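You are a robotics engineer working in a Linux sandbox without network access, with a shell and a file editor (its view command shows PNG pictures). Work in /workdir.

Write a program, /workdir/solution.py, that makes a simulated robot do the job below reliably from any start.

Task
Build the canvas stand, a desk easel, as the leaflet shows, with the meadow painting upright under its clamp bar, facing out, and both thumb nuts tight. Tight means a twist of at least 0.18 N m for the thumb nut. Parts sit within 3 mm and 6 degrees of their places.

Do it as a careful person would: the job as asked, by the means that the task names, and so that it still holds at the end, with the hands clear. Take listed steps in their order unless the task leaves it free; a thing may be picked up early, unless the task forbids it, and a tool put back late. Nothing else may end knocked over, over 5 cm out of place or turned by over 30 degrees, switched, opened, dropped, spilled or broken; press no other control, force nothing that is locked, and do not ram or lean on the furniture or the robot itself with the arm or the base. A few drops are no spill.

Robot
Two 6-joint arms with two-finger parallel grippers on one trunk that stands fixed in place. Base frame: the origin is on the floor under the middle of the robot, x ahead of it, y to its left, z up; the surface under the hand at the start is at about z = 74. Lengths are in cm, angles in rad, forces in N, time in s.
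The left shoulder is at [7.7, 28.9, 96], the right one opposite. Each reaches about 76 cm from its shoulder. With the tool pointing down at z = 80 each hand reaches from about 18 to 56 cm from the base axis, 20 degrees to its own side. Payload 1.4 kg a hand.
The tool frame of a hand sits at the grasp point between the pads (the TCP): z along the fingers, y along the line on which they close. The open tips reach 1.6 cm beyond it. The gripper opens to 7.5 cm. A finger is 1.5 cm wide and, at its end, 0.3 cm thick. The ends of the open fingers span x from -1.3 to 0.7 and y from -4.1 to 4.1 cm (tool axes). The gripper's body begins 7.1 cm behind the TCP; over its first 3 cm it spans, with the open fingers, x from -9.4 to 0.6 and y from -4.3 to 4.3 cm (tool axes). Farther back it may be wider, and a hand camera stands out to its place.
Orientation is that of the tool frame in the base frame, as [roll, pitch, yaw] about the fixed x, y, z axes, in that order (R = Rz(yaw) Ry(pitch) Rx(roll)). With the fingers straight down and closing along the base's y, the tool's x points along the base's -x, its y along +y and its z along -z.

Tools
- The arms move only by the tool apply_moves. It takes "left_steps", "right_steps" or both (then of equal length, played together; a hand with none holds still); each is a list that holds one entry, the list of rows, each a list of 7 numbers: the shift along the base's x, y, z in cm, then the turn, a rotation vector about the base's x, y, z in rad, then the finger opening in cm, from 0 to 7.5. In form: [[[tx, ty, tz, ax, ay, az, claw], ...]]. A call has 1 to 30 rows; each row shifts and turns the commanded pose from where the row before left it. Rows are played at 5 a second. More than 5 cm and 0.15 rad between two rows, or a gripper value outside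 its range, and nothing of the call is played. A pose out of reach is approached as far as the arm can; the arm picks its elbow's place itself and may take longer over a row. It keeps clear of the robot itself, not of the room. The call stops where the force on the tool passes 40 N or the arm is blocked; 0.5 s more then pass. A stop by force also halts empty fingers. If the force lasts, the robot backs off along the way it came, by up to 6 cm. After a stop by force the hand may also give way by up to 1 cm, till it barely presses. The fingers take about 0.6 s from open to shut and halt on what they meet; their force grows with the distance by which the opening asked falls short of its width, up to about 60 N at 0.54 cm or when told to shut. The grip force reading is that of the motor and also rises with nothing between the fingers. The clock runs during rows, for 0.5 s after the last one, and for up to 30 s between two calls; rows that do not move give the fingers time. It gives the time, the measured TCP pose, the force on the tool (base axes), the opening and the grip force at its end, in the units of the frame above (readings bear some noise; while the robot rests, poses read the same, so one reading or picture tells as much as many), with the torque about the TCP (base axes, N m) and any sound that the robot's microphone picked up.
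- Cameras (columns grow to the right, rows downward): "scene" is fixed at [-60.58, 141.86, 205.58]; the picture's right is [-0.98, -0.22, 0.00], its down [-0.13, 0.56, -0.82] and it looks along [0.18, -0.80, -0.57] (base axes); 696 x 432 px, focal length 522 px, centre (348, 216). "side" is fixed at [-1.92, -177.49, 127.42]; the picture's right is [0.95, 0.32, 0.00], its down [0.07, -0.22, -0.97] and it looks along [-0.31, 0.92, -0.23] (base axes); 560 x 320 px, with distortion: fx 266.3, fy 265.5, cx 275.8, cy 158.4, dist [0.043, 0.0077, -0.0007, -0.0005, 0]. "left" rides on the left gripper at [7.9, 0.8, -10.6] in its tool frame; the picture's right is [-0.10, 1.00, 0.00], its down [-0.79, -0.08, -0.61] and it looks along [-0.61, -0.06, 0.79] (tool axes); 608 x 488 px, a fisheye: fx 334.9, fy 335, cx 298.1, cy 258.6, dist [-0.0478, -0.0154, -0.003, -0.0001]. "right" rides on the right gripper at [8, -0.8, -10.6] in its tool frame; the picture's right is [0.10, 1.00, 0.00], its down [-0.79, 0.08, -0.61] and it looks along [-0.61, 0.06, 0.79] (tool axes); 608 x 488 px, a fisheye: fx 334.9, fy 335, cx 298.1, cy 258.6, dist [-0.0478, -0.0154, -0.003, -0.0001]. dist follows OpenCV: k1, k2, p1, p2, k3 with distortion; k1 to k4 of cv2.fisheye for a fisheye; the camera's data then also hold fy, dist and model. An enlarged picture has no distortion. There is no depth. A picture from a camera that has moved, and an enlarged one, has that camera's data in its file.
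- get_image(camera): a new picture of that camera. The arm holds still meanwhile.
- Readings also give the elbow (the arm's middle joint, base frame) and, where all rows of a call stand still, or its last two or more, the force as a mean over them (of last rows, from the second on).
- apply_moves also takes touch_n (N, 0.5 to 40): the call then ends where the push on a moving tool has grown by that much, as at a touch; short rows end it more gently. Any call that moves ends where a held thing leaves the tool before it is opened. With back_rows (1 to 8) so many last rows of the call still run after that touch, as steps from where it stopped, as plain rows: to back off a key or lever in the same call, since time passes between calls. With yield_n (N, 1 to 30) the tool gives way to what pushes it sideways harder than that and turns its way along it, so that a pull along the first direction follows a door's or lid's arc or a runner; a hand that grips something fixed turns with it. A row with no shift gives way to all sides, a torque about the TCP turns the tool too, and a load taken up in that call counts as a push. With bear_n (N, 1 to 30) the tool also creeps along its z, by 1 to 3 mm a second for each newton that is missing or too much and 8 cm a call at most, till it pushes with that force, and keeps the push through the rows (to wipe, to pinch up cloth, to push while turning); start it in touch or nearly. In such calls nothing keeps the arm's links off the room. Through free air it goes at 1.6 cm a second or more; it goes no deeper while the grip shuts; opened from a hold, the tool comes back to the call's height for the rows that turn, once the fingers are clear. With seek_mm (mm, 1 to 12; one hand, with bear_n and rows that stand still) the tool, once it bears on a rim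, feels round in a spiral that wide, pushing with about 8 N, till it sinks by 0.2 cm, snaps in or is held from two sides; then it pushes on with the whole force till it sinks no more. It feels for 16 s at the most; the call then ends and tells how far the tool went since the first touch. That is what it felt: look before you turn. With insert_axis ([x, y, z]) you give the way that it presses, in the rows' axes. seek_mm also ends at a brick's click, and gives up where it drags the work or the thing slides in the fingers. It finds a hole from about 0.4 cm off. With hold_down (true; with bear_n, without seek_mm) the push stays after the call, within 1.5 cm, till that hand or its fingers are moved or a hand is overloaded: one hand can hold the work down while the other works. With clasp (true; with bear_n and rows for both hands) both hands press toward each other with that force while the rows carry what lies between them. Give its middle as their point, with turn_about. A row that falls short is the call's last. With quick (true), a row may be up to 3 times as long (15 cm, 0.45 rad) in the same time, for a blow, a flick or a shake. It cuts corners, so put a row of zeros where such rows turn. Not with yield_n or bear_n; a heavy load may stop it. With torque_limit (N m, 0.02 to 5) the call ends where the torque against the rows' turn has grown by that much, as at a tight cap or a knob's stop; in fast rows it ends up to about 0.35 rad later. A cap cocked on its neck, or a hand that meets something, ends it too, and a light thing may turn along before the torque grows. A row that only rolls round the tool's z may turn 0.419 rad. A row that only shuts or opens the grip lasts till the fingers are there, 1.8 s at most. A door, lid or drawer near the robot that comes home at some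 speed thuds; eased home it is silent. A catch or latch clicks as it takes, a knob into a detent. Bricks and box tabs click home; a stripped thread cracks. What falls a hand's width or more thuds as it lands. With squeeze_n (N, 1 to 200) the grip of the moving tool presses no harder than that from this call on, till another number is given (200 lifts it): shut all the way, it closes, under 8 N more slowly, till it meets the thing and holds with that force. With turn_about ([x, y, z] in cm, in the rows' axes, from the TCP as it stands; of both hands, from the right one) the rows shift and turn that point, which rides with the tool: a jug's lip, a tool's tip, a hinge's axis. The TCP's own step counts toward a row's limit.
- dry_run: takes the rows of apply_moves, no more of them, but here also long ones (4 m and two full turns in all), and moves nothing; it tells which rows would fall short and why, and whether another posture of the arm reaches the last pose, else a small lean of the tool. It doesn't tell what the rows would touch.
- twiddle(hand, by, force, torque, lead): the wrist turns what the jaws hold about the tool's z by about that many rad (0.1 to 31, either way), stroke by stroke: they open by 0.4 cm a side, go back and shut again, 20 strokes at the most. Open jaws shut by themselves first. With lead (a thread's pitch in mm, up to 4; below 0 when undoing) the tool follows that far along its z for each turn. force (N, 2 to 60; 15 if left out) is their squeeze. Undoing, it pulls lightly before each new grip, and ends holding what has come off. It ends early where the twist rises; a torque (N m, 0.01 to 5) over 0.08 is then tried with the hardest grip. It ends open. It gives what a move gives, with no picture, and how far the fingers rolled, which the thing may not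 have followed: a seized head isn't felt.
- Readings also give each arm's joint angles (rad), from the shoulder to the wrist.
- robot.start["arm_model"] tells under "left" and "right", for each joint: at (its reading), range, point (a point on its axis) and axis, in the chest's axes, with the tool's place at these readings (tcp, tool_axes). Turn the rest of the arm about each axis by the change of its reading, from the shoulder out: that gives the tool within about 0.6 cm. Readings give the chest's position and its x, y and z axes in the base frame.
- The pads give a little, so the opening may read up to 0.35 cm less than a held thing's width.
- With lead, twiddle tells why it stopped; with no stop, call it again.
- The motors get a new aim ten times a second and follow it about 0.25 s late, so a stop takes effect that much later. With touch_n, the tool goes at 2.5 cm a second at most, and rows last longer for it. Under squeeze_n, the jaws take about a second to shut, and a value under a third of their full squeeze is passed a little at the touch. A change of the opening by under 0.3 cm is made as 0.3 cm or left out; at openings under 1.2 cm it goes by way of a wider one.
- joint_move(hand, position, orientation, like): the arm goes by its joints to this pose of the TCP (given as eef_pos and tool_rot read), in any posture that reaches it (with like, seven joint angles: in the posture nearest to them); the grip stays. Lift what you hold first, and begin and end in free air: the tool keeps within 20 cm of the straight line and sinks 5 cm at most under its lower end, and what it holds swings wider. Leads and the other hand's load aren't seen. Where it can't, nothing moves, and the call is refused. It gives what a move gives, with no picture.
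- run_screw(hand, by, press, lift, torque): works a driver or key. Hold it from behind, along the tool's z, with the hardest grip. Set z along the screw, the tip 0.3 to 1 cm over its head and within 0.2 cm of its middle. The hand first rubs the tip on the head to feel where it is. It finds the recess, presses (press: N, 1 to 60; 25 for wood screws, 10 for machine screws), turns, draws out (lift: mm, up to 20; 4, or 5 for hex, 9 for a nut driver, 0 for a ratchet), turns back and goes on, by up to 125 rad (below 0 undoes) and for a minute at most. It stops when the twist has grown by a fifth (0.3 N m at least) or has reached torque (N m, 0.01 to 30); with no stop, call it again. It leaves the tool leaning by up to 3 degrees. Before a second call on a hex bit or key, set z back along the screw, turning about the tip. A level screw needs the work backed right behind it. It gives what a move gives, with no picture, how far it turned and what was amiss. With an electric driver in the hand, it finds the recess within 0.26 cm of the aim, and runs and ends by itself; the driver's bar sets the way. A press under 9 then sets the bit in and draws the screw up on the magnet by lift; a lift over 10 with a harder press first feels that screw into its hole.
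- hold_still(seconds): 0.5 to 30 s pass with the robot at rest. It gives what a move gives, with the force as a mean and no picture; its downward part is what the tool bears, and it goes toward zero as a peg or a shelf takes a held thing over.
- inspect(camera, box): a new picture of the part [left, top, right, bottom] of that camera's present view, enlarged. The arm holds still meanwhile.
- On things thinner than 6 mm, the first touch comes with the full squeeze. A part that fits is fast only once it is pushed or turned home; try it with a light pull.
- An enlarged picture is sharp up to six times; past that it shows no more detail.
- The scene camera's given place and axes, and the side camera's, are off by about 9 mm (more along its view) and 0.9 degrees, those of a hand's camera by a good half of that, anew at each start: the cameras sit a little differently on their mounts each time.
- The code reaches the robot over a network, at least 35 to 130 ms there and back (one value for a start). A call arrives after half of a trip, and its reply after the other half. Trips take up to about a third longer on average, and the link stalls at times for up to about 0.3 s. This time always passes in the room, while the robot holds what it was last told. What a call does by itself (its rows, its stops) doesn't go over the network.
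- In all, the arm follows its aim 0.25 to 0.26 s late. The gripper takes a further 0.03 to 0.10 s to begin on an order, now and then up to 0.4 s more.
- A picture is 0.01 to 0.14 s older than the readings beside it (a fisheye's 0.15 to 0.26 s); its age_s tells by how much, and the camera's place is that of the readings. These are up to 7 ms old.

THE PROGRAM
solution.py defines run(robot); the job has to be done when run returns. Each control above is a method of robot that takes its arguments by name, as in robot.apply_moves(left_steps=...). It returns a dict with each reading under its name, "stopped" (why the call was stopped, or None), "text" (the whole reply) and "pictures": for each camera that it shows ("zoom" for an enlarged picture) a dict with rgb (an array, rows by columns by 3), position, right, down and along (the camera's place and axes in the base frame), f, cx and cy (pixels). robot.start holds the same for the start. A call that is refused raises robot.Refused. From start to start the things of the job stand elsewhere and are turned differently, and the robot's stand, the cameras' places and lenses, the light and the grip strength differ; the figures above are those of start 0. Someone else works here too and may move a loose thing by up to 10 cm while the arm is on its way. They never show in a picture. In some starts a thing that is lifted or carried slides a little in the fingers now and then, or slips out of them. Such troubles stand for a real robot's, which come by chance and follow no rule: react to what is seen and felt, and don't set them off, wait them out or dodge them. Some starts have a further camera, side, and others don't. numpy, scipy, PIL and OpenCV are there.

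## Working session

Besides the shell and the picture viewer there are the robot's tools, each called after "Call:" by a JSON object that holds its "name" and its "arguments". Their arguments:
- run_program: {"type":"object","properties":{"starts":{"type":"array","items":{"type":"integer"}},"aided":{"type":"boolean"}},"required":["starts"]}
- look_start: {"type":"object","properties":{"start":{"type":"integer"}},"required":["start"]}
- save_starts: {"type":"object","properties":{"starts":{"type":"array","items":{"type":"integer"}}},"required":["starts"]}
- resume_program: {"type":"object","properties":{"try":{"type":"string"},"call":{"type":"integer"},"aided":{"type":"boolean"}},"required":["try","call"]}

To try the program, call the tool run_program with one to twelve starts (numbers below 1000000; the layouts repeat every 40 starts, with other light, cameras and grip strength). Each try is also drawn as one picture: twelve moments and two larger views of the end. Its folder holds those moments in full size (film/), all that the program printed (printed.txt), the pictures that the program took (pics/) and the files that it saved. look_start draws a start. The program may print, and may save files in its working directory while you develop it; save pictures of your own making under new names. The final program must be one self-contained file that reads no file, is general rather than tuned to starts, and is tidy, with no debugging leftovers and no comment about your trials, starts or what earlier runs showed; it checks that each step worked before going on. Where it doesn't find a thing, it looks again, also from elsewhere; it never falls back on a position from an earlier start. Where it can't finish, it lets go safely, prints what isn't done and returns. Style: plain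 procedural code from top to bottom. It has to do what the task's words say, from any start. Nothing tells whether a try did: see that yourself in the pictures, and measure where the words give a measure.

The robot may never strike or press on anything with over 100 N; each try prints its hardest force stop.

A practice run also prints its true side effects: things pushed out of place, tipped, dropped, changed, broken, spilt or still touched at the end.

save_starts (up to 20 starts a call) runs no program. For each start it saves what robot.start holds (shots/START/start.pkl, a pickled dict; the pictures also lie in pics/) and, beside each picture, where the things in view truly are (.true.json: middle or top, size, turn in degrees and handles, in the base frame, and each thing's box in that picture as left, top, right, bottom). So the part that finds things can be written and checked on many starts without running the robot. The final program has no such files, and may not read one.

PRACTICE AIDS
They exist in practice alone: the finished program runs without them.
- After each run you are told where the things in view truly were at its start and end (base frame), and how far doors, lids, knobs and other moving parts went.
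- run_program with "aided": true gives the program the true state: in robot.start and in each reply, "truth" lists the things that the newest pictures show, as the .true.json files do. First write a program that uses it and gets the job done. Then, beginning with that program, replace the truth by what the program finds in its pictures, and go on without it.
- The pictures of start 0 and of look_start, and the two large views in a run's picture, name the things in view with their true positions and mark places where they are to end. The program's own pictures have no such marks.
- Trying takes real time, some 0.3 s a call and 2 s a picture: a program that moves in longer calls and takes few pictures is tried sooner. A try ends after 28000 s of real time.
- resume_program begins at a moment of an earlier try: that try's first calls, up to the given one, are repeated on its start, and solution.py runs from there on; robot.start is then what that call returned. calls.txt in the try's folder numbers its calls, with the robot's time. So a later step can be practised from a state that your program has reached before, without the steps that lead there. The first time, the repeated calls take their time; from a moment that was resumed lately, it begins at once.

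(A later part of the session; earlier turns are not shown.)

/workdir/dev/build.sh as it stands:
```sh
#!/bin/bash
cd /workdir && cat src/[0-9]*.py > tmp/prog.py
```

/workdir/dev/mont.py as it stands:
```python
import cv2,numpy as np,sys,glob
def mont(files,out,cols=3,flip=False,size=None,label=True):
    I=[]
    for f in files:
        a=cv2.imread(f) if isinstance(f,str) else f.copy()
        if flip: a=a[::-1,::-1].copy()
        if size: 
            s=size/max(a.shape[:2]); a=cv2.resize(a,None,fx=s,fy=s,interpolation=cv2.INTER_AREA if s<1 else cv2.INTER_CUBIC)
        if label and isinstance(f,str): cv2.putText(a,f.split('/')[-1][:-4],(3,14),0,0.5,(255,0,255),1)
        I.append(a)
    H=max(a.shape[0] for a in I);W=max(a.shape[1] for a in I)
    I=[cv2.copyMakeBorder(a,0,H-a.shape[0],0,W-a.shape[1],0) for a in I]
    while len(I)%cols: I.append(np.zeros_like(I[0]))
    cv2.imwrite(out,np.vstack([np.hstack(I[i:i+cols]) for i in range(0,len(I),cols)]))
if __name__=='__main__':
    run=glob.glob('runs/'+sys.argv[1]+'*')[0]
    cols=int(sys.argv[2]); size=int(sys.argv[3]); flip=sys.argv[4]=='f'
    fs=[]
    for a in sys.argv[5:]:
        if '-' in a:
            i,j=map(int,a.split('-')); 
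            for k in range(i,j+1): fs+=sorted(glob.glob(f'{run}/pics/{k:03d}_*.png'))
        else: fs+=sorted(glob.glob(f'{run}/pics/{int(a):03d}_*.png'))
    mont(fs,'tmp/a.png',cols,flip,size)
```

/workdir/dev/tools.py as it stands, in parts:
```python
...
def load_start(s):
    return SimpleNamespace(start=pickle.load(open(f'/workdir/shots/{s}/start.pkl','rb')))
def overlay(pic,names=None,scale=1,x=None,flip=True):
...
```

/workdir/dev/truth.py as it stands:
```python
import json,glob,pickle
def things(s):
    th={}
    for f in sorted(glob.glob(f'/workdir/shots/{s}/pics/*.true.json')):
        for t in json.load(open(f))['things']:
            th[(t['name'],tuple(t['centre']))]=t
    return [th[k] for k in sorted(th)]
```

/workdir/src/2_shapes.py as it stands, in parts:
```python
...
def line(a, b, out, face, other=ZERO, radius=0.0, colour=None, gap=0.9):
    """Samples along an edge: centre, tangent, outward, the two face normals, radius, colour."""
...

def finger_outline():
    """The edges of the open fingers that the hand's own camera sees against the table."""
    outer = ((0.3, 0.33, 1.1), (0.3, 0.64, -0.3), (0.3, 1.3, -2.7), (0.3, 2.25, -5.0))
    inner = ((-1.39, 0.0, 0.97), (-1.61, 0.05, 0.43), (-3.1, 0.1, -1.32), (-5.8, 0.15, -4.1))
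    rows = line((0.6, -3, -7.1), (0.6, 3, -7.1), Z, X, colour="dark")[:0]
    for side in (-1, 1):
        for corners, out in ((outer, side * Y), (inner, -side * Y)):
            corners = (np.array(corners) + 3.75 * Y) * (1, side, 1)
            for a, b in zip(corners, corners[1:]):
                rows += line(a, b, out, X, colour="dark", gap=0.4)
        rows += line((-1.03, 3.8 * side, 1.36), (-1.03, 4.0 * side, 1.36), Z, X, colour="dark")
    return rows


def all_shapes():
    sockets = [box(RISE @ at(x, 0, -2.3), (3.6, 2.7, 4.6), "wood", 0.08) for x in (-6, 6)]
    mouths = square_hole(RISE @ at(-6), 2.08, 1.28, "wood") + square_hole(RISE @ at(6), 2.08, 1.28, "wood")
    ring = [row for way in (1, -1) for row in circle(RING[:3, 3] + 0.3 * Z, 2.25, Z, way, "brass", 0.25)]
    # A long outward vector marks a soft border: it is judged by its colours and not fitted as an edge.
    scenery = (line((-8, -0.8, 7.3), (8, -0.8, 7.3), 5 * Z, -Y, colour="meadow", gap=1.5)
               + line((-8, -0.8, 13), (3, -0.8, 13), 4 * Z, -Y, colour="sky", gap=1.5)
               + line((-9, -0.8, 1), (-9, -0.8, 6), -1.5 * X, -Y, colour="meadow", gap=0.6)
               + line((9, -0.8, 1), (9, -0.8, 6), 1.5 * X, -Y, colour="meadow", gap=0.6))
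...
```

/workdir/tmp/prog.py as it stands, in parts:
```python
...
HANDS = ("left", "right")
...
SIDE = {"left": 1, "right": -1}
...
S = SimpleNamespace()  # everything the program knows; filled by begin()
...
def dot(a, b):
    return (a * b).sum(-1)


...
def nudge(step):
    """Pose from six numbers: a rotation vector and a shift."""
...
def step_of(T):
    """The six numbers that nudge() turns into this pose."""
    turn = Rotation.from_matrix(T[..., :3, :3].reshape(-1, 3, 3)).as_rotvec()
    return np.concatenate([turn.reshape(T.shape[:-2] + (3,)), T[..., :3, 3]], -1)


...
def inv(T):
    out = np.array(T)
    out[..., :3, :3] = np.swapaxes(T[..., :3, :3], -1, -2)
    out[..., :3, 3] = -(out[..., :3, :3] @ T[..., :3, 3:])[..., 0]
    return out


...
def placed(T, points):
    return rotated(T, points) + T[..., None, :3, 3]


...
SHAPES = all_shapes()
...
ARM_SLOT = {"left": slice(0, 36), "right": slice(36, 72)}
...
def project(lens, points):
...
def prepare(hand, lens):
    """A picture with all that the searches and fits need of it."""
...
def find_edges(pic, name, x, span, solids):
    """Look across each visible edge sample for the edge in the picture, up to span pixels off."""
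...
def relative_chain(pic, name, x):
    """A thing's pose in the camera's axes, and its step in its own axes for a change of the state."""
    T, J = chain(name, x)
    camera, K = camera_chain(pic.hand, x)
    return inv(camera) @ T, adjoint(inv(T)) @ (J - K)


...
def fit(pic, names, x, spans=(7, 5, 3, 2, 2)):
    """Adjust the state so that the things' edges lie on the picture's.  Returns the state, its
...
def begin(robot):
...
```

View /workdir/tmp/a.png

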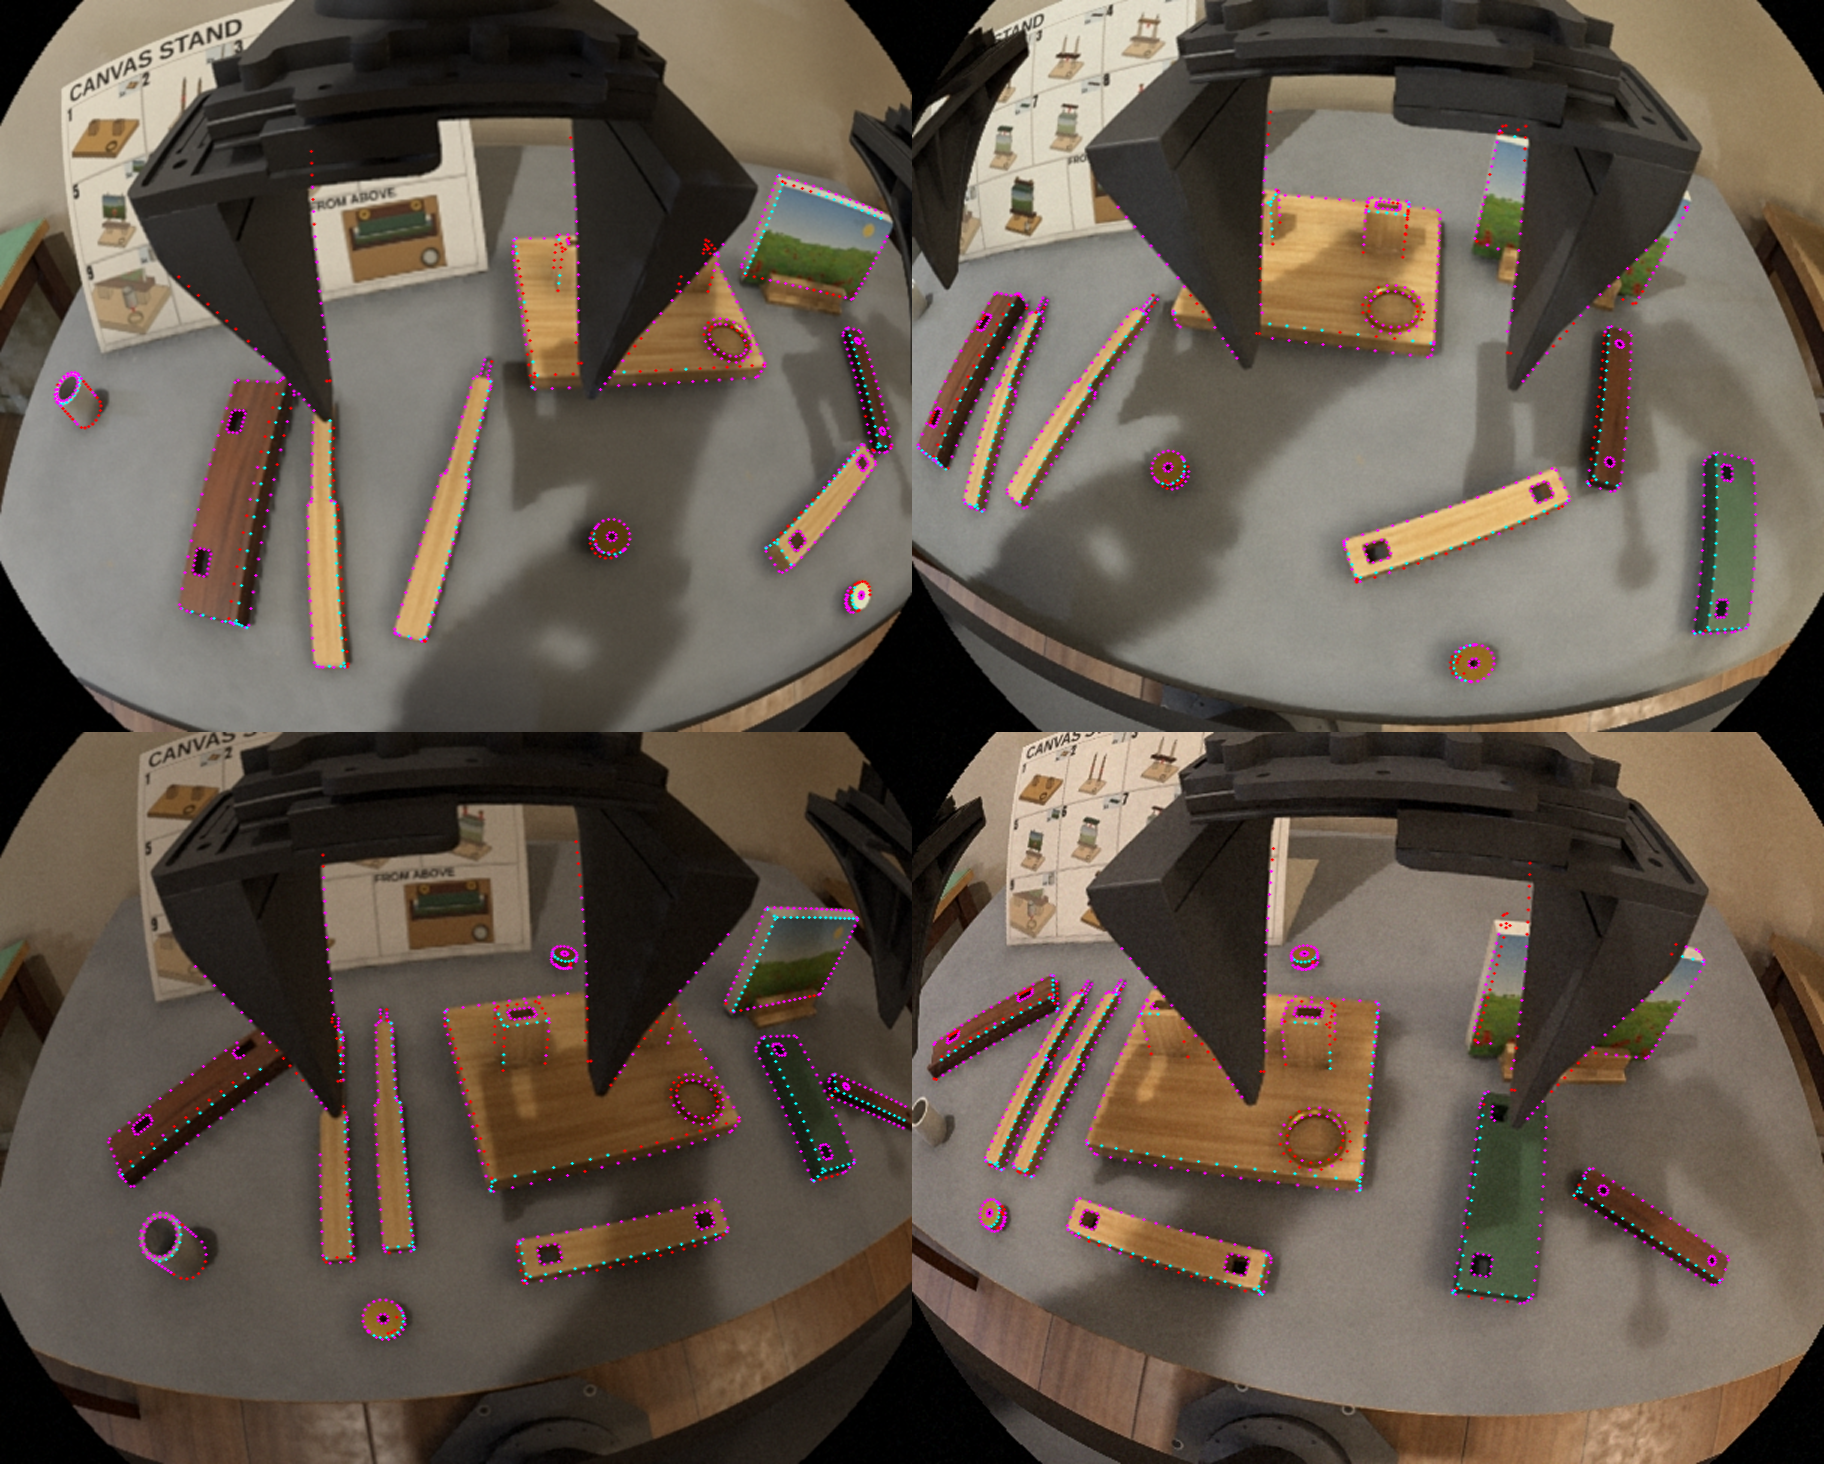

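```bash
cd /workdir && cat > dev/t2.py <<'E'
from tools import *
ims=[];X_=[];res={}
form=SHAPES['fingers']
for s in range(0,40):
  for h in HANDS:
    rb=load_start(s); begin(rb)
    pic=prepare(h,rb.start['pictures'][h])
    x,P,sh=fit(pic,[h],S.x,(28,20,14,9,6,4,3,2))
    m=x[ARM_SLOT[h]][24:30]; M=S.arm[h].mount@nudge(m)@inv(S.arm[h].mount)
    X_.append(np.r_[SIDE[h],sh[h],step_of(M)[:3],(S.arm[h].mount@nudge(m))[:3,3]-S.arm[h].mount[:3,3],m[3:]])
    e=find_edges(pic,h,x,4,None); T=relative_chain(pic,h,x)[0]
    sc=dot(project(pic.lens,placed(T,e.points+0.01*form.out[e.k]))-project(pic.lens,placed(T,e.points)),e.normal)/0.01
    for k,o,w in zip(e.k,e.offset/sc,e.weight):
        if w>.5 and sh[h]>.5: res.setdefault(k,[]).append(o)
    if len(ims)<6 and s%5==0: ims.append(overlay(pic,[h],1,x))
X_=np.array(X_); print(np.sort(X_[:,1]).round(2))
for sd in (1,-1):
    A=X_[(X_[:,0]==sd)&(X_[:,1]>.5)]; print(sd,len(A),'mean',A[:,2:].mean(0),'sd',A[:,2:].std(0))
for k in sorted(res): print(form.centre[k].round(2),len(res[k]),'%.3f %.3f'%(np.median(res[k]),np.std(res[k])),end='  |  ' if k%3 else '\n')
mont(ims,'/workdir/tmp/a.png',3)
E
python3 dev/t2.py
```

```text
[0.38 0.62 0.63 0.63 0.63 0.64 0.64 0.65 0.66 0.67 0.67 0.67 0.68 0.68 0.68 0.68 0.68 0.68 0.69 0.69 0.69 0.69 0.7  0.7  0.7  0.7  0.7  0.7  0.7  0.71 0.71 0.71 0.71 0.71 0.71 0.71 0.72 0.72 0.72
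 0.72 0.72 0.72 0.72 0.72 0.72 0.72 0.72 0.72 0.72 0.73 0.73 0.73 0.74 0.74 0.74 0.74 0.74 0.74 0.74 0.74 0.74 0.74 0.74 0.75 0.75 0.76 0.76 0.76 0.76 0.76 0.76 0.76 0.76 0.76 0.76 0.77 0.77 0.78
 0.79 0.79]
1 39 mean [-0.002  0.016 -0.001 -0.358  0.01  -0.253  0.044  0.436  0.017] sd [0.005 0.004 0.004 0.42  0.275 0.59  0.268 0.332 0.646]
-1 40 mean [ 0.     0.016  0.002 -0.305  0.07  -0.503  0.04   0.553 -0.208] sd [0.004 0.004 0.004 0.419 0.265 0.427 0.263 0.297 0.521]
[ 0.3  -4.13  0.86] 76 0.044 0.035
[ 0.3  -4.2   0.55] 77 0.026 0.020  |  [ 0.3  -4.27  0.25] 78 0.008 0.025  |  [ 0.3  -4.34 -0.06] 78 -0.010 0.013
[ 0.3  -4.46 -0.54] 78 -0.055 0.022  |  [ 0.3  -4.54 -0.86] 79 -0.095 0.028  |  [ 0.3  -4.63 -1.18] 78 -0.123 0.017
[ 0.3  -4.72 -1.5 ] 79 -0.107 0.030  |  [ 0.3  -4.81 -1.82] 78 -0.070 0.012  |  [ 0.3  -4.9  -2.14] 79 -0.034 0.016
[ 0.3  -4.98 -2.46] 79 0.003 0.024  |  [ 0.3  -5.15 -2.93] 79 0.031 0.009  |  [ 0.3  -5.27 -3.24] 79 0.027 0.013
[ 0.3  -5.4  -3.54] 78 0.024 0.012  |  [ 0.3  -5.52 -3.85] 79 0.019 0.019  |  [ 0.3  -5.65 -4.16] 79 0.016 0.017
[ 0.3  -5.78 -4.46] 79 0.011 0.010  |  [ 0.3  -5.9  -4.77] 79 0.003 0.010  |  [-1.44 -3.76  0.84] 78 -0.049 0.018
[-1.56 -3.79  0.56] 79 0.001 0.013  |  [-1.77 -3.81  0.24] 79 0.034 0.012  |  [-2.01 -3.81 -0.03] 79 0.040 0.013
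[-2.24 -3.82 -0.31] 79 0.039 0.012  |  [-2.47 -3.83 -0.58] 79 0.035 0.015  |  [-2.7  -3.84 -0.86] 79 0.031 0.010
[-2.94 -3.84 -1.13] 79 0.028 0.011  |  [-3.27 -3.85 -1.5 ] 79 0.017 0.013  |  [-3.54 -3.86 -1.77] 79 0.001 0.016
[-3.8  -3.86 -2.04] 79 -0.013 0.018  |  [-4.06 -3.87 -2.31] 79 -0.025 0.020  |  [-4.32 -3.87 -2.58] 79 -0.042 0.015
[-4.58 -3.88 -2.84] 79 -0.053 0.017  |  [-4.84 -3.88 -3.11] 77 -0.072 0.021  |  [-5.1  -3.89 -3.38] 59 -0.079 0.019
[-5.36 -3.89 -3.65] 44 -0.087 0.018  |  [-5.63 -3.9  -3.92] 40 -0.107 0.018  |  [-1.03 -3.85  1.36] 15 -0.039 0.143
[-1.03 -3.95  1.36] 3 -0.138 0.125  |  [0.3  4.13 0.86] 79 0.039 0.024  |  [0.3  4.2  0.55] 79 0.023 0.014
[0.3  4.27 0.25] 79 0.003 0.015  |  [ 0.3   4.34 -0.06] 79 -0.012 0.026  |  [ 0.3   4.46 -0.54] 79 -0.056 0.020
[ 0.3   4.54 -0.86] 79 -0.094 0.017  |  [ 0.3   4.63 -1.18] 78 -0.123 0.031  |  [ 0.3   4.72 -1.5 ] 78 -0.107 0.038
[ 0.3   4.81 -1.82] 79 -0.074 0.038  |  [ 0.3   4.9  -2.14] 79 -0.033 0.025  |  [ 0.3   4.98 -2.46] 79 0.001 0.032
[ 0.3   5.15 -2.93] 79 0.029 0.019  |  [ 0.3   5.27 -3.24] 79 0.023 0.014  |  [ 0.3   5.4  -3.54] 79 0.021 0.010
[ 0.3   5.52 -3.85] 79 0.015 0.027  |  [ 0.3   5.65 -4.16] 79 0.013 0.018  |  [ 0.3   5.78 -4.46] 79 0.010 0.020
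[ 0.3   5.9  -4.77] 79 0.005 0.011  |  [-1.44  3.76  0.84] 79 -0.049 0.020  |  [-1.56  3.79  0.56] 79 0.003 0.014
[-1.77  3.81  0.24] 79 0.034 0.016  |  [-2.01  3.81 -0.03] 79 0.048 0.018  |  [-2.24  3.82 -0.31] 79 0.045 0.017
[-2.47  3.83 -0.58] 79 0.039 0.015  |  [-2.7   3.84 -0.86] 79 0.036 0.013  |  [-2.94  3.84 -1.13] 79 0.033 0.014
[-3.27  3.85 -1.5 ] 79 0.019 0.013  |  [-3.54  3.86 -1.77] 79 0.007 0.012  |  [-3.8   3.86 -2.04] 79 -0.007 0.019
[-4.06  3.87 -2.31] 79 -0.022 0.013  |  [-4.32  3.87 -2.58] 79 -0.038 0.012  |  [-4.58  3.88 -2.84] 79 -0.049 0.017
[-4.84  3.88 -3.11] 78 -0.061 0.014  |  [-5.1   3.89 -3.38] 62 -0.077 0.024  |  [-5.36  3.89 -3.65] 55 -0.089 0.019
[-5.63  3.9  -3.92] 43 -0.102 0.016  |  [-1.03  3.85  1.36] 8 -0.067 0.137  |  
```

View /workdir/tmp/a.png

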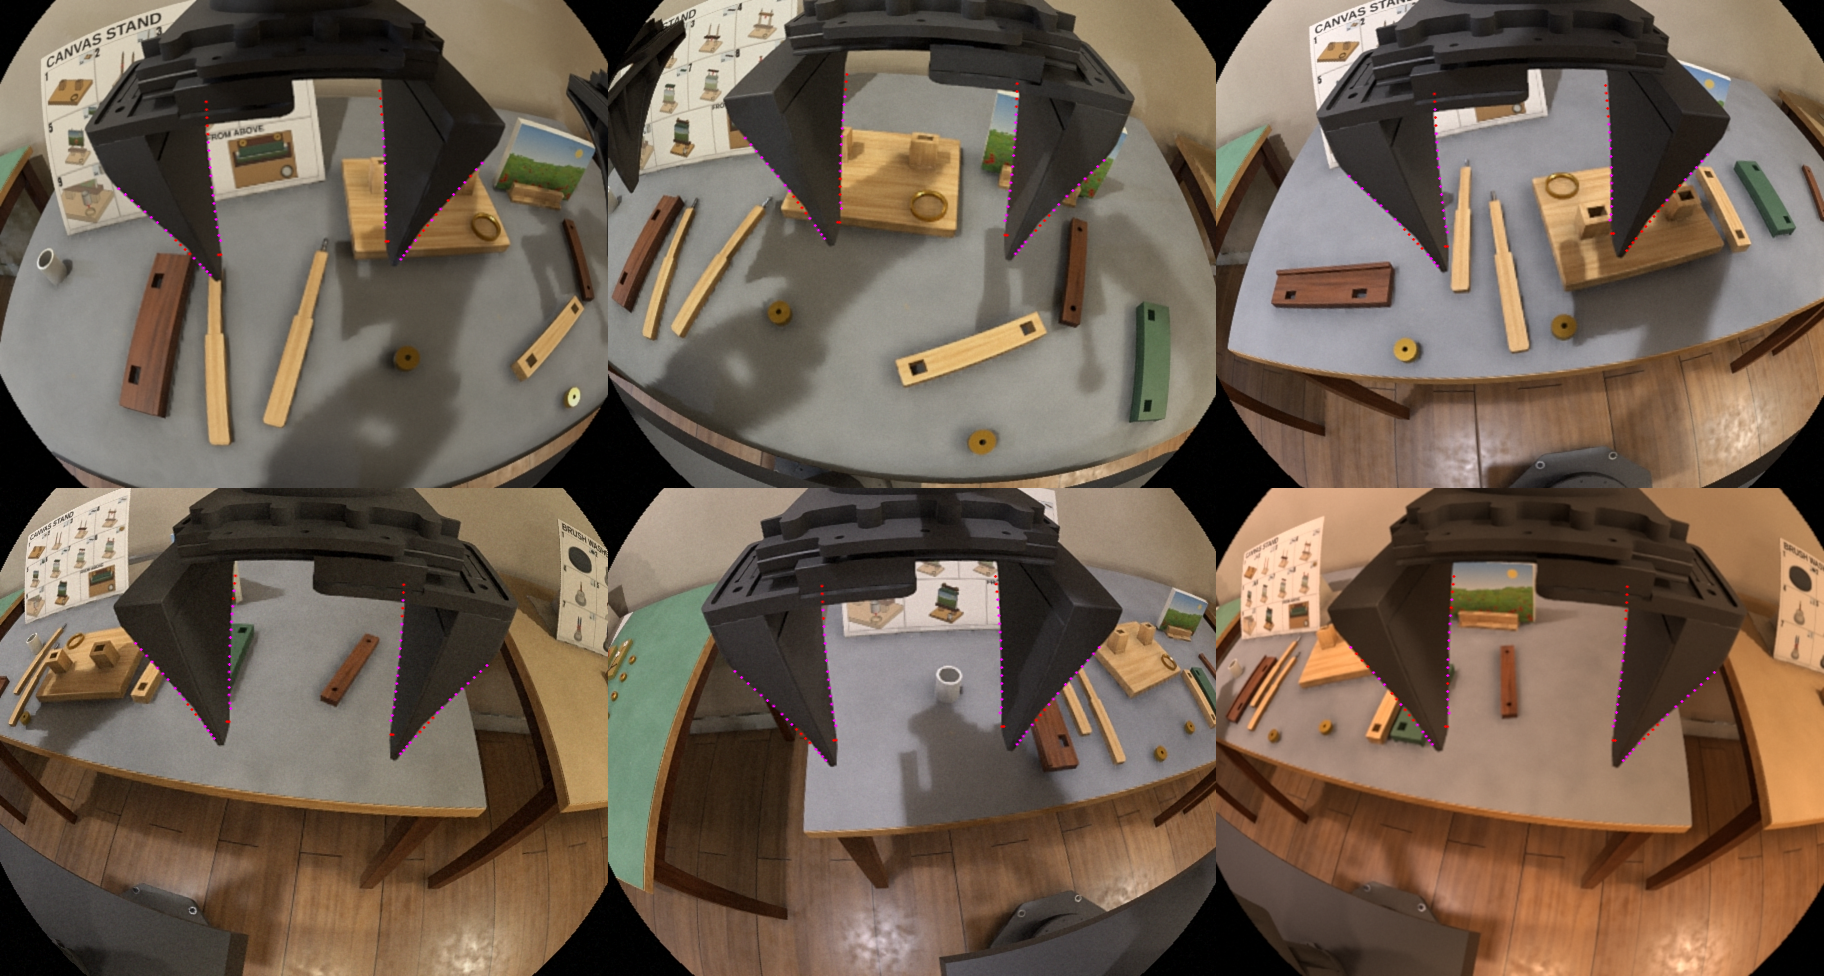

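```bash
cd /workdir && python3 - <<'E'
s=open('src/2_shapes.py').read()
i=s.index('def finger_outline'); j=s.index('def all_shapes')
s=s[:i]+'''def finger_outline():
    """The edges of the open fingers that the hand's own camera sees against the table."""
    outer = ((0.44, 0.37, 1.45), (0.46, 0.62, 0.0), (0.48, 0.78, -1.05), (0.5, 1.33, -2.45), (0.53, 2.26, -4.75))
    inner = ((-0.95, 0.06, 1.55), (-1.27, 0.06, 1.2), (-1.6, 0.02, 0.55), (-2.95, 0.08, -1.1), (-4.3, 0.18, -2.5))
    rows = []
    for side in (-1, 1):
        for corners, out in ((outer, side * Y), (inner[1:], -side * Y)):
            corners = (np.array(corners) + 3.75 * Y) * (1, side, 1)
            for a, b in zip(corners, corners[1:]):
                rows += line(a, b, out, X, colour="dark", gap=0.3)
        rows += line((0.1, 3.8 * side, 1.6), (0.1, 4.05 * side, 1.6), Z, X, colour="dark")
    return rows


'''+s[j:]
open('src/2_shapes.py','w').write(s)
E
dev/build.sh; sed -i 's/1,x))/2,x)[350:620,250:950])/; s/a.png.,3)/a.png'"'"',2)/' dev/t2.py; python3 dev/t2.py | cut -c1-150 | head -24
```

```text
[0.75 0.76 0.76 0.77 0.78 0.79 0.79 0.82 0.84 0.84 0.85 0.85 0.86 0.86 0.86 0.86 0.86 0.86 0.87 0.87 0.88 0.88 0.88 0.88 0.89 0.89 0.89 0.89 0.89 0.89
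 0.91 0.91 0.91 0.91 0.91 0.91 0.91 0.91 0.91 0.91 0.91 0.91 0.92 0.92 0.92 0.92 0.92 0.92 0.92 0.92 0.92 0.92 0.92 0.92 0.92 0.92 0.92 0.93 0.93 0.93
 0.94 0.95]
1 40 mean [-0.002  0.002  0.001 -0.081  0.031  0.121  0.039 -0.013  0.143] sd [0.005 0.004 0.004 0.458 0.293 0.595 0.284 0.357 0.665]
-1 40 mean [-0.001  0.002 -0.001  0.005  0.025 -0.136  0.026  0.082 -0.109] sd [0.004 0.005 0.004 0.429 0.283 0.44  0.283 0.298 0.537]
[ 0.44 -4.16  1.2 ] 78 0.002 0.031
[ 0.45 -4.2   0.96] 78 -0.001 0.020  |  [ 0.45 -4.24  0.72] 79 -0.003 0.012  |  [ 0.45 -4.29  0.49] 80 -0.006 0.020
[ 0.46 -4.33  0.25] 79 -0.006 0.013  |  [ 0.46 -4.41 -0.25] 79 -0.006 0.017  |  [ 0.47 -4.44 -0.43] 80 -0.003 0.022
[ 0.47 -4.46 -0.62] 80 -0.004 0.011  |  [ 0.48 -4.49 -0.8 ] 80 -0.002 0.015  |  [ 0.48 -4.62 -1.28] 80 -0.003 0.017
[ 0.49 -4.69 -1.47] 80 -0.002 0.013  |  [ 0.49 -4.77 -1.66] 80 0.000 0.009  |  [ 0.49 -4.84 -1.84] 80 0.000 0.011
[ 0.49 -4.92 -2.03] 80 0.001 0.031  |  [ 0.5  -4.99 -2.22] 80 0.004 0.023  |  [ 0.5  -5.17 -2.68] 80 0.003 0.014
[ 0.51 -5.27 -2.91] 80 0.003 0.011  |  [ 0.51 -5.36 -3.14] 80 0.002 0.012  |  [ 0.51 -5.45 -3.37] 80 0.001 0.013
[ 0.52 -5.54 -3.6 ] 80 0.001 0.017  |  [ 0.52 -5.64 -3.83] 80 0.001 0.013  |  [ 0.52 -5.73 -4.06] 80 -0.001 0.023
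[ 0.52 -5.82 -4.29] 80 -0.000 0.007  |  [ 0.53 -5.92 -4.52] 80 -0.001 0.008  |  [-1.35 -3.8   1.04] 80 -0.015 0.027
[-1.44 -3.79  0.88] 80 -0.013 0.012  |  [-1.52 -3.78  0.71] 80 -0.009 0.009  |  [-1.76 -3.78  0.36] 80 -0.002 0.026
[-1.91 -3.78  0.18] 80 0.005 0.010  |  [-2.05 -3.79 -0.  ] 80 0.003 0.008  |  [-2.2  -3.8  -0.18] 80 0.003 0.009
[-2.35 -3.8  -0.37] 80 0.003 0.014  |  [-2.5  -3.81 -0.55] 80 0.002 0.010  |  [-2.64 -3.82 -0.73] 80 0.002 0.011
[-2.79 -3.82 -0.91] 80 -0.001 0.010  |  [-3.12 -3.84 -1.28] 80 0.001 0.011  |  [-3.29 -3.86 -1.45] 80 -0.001 0.012
[-3.46 -3.87 -1.63] 80 -0.002 0.011  |  [-3.62 -3.88 -1.8 ] 80 -0.002 0.009  |  [-3.79 -3.89 -1.97] 80 -0.003 0.017
[-3.96 -3.9  -2.15] 80 -0.002 0.014  |  [-4.13 -3.92 -2.32] 80 -0.003 0.014  |  [ 0.1  -3.86  1.6 ] 9 0.119 0.136
[ 0.1  -3.99  1.6 ] 11 0.036 0.083  |  [0.44 4.16 1.2 ] 80 -0.001 0.023  |  [0.45 4.2  0.96] 80 -0.003 0.024
[0.45 4.24 0.72] 80 -0.003 0.010  |  [0.45 4.29 0.49] 80 -0.006 0.018  |  [0.46 4.33 0.25] 79 -0.005 0.021
[ 0.46  4.41 -0.25] 80 -0.007 0.014  |  [ 0.47  4.44 -0.43] 80 -0.005 0.018  |  [ 0.47  4.46 -0.62] 80 -0.002 0.015
[ 0.48  4.49 -0.8 ] 80 0.001 0.010  |  [ 0.48  4.62 -1.28] 80 -0.002 0.032  |  [ 0.49  4.69 -1.47] 80 -0.003 0.012
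```

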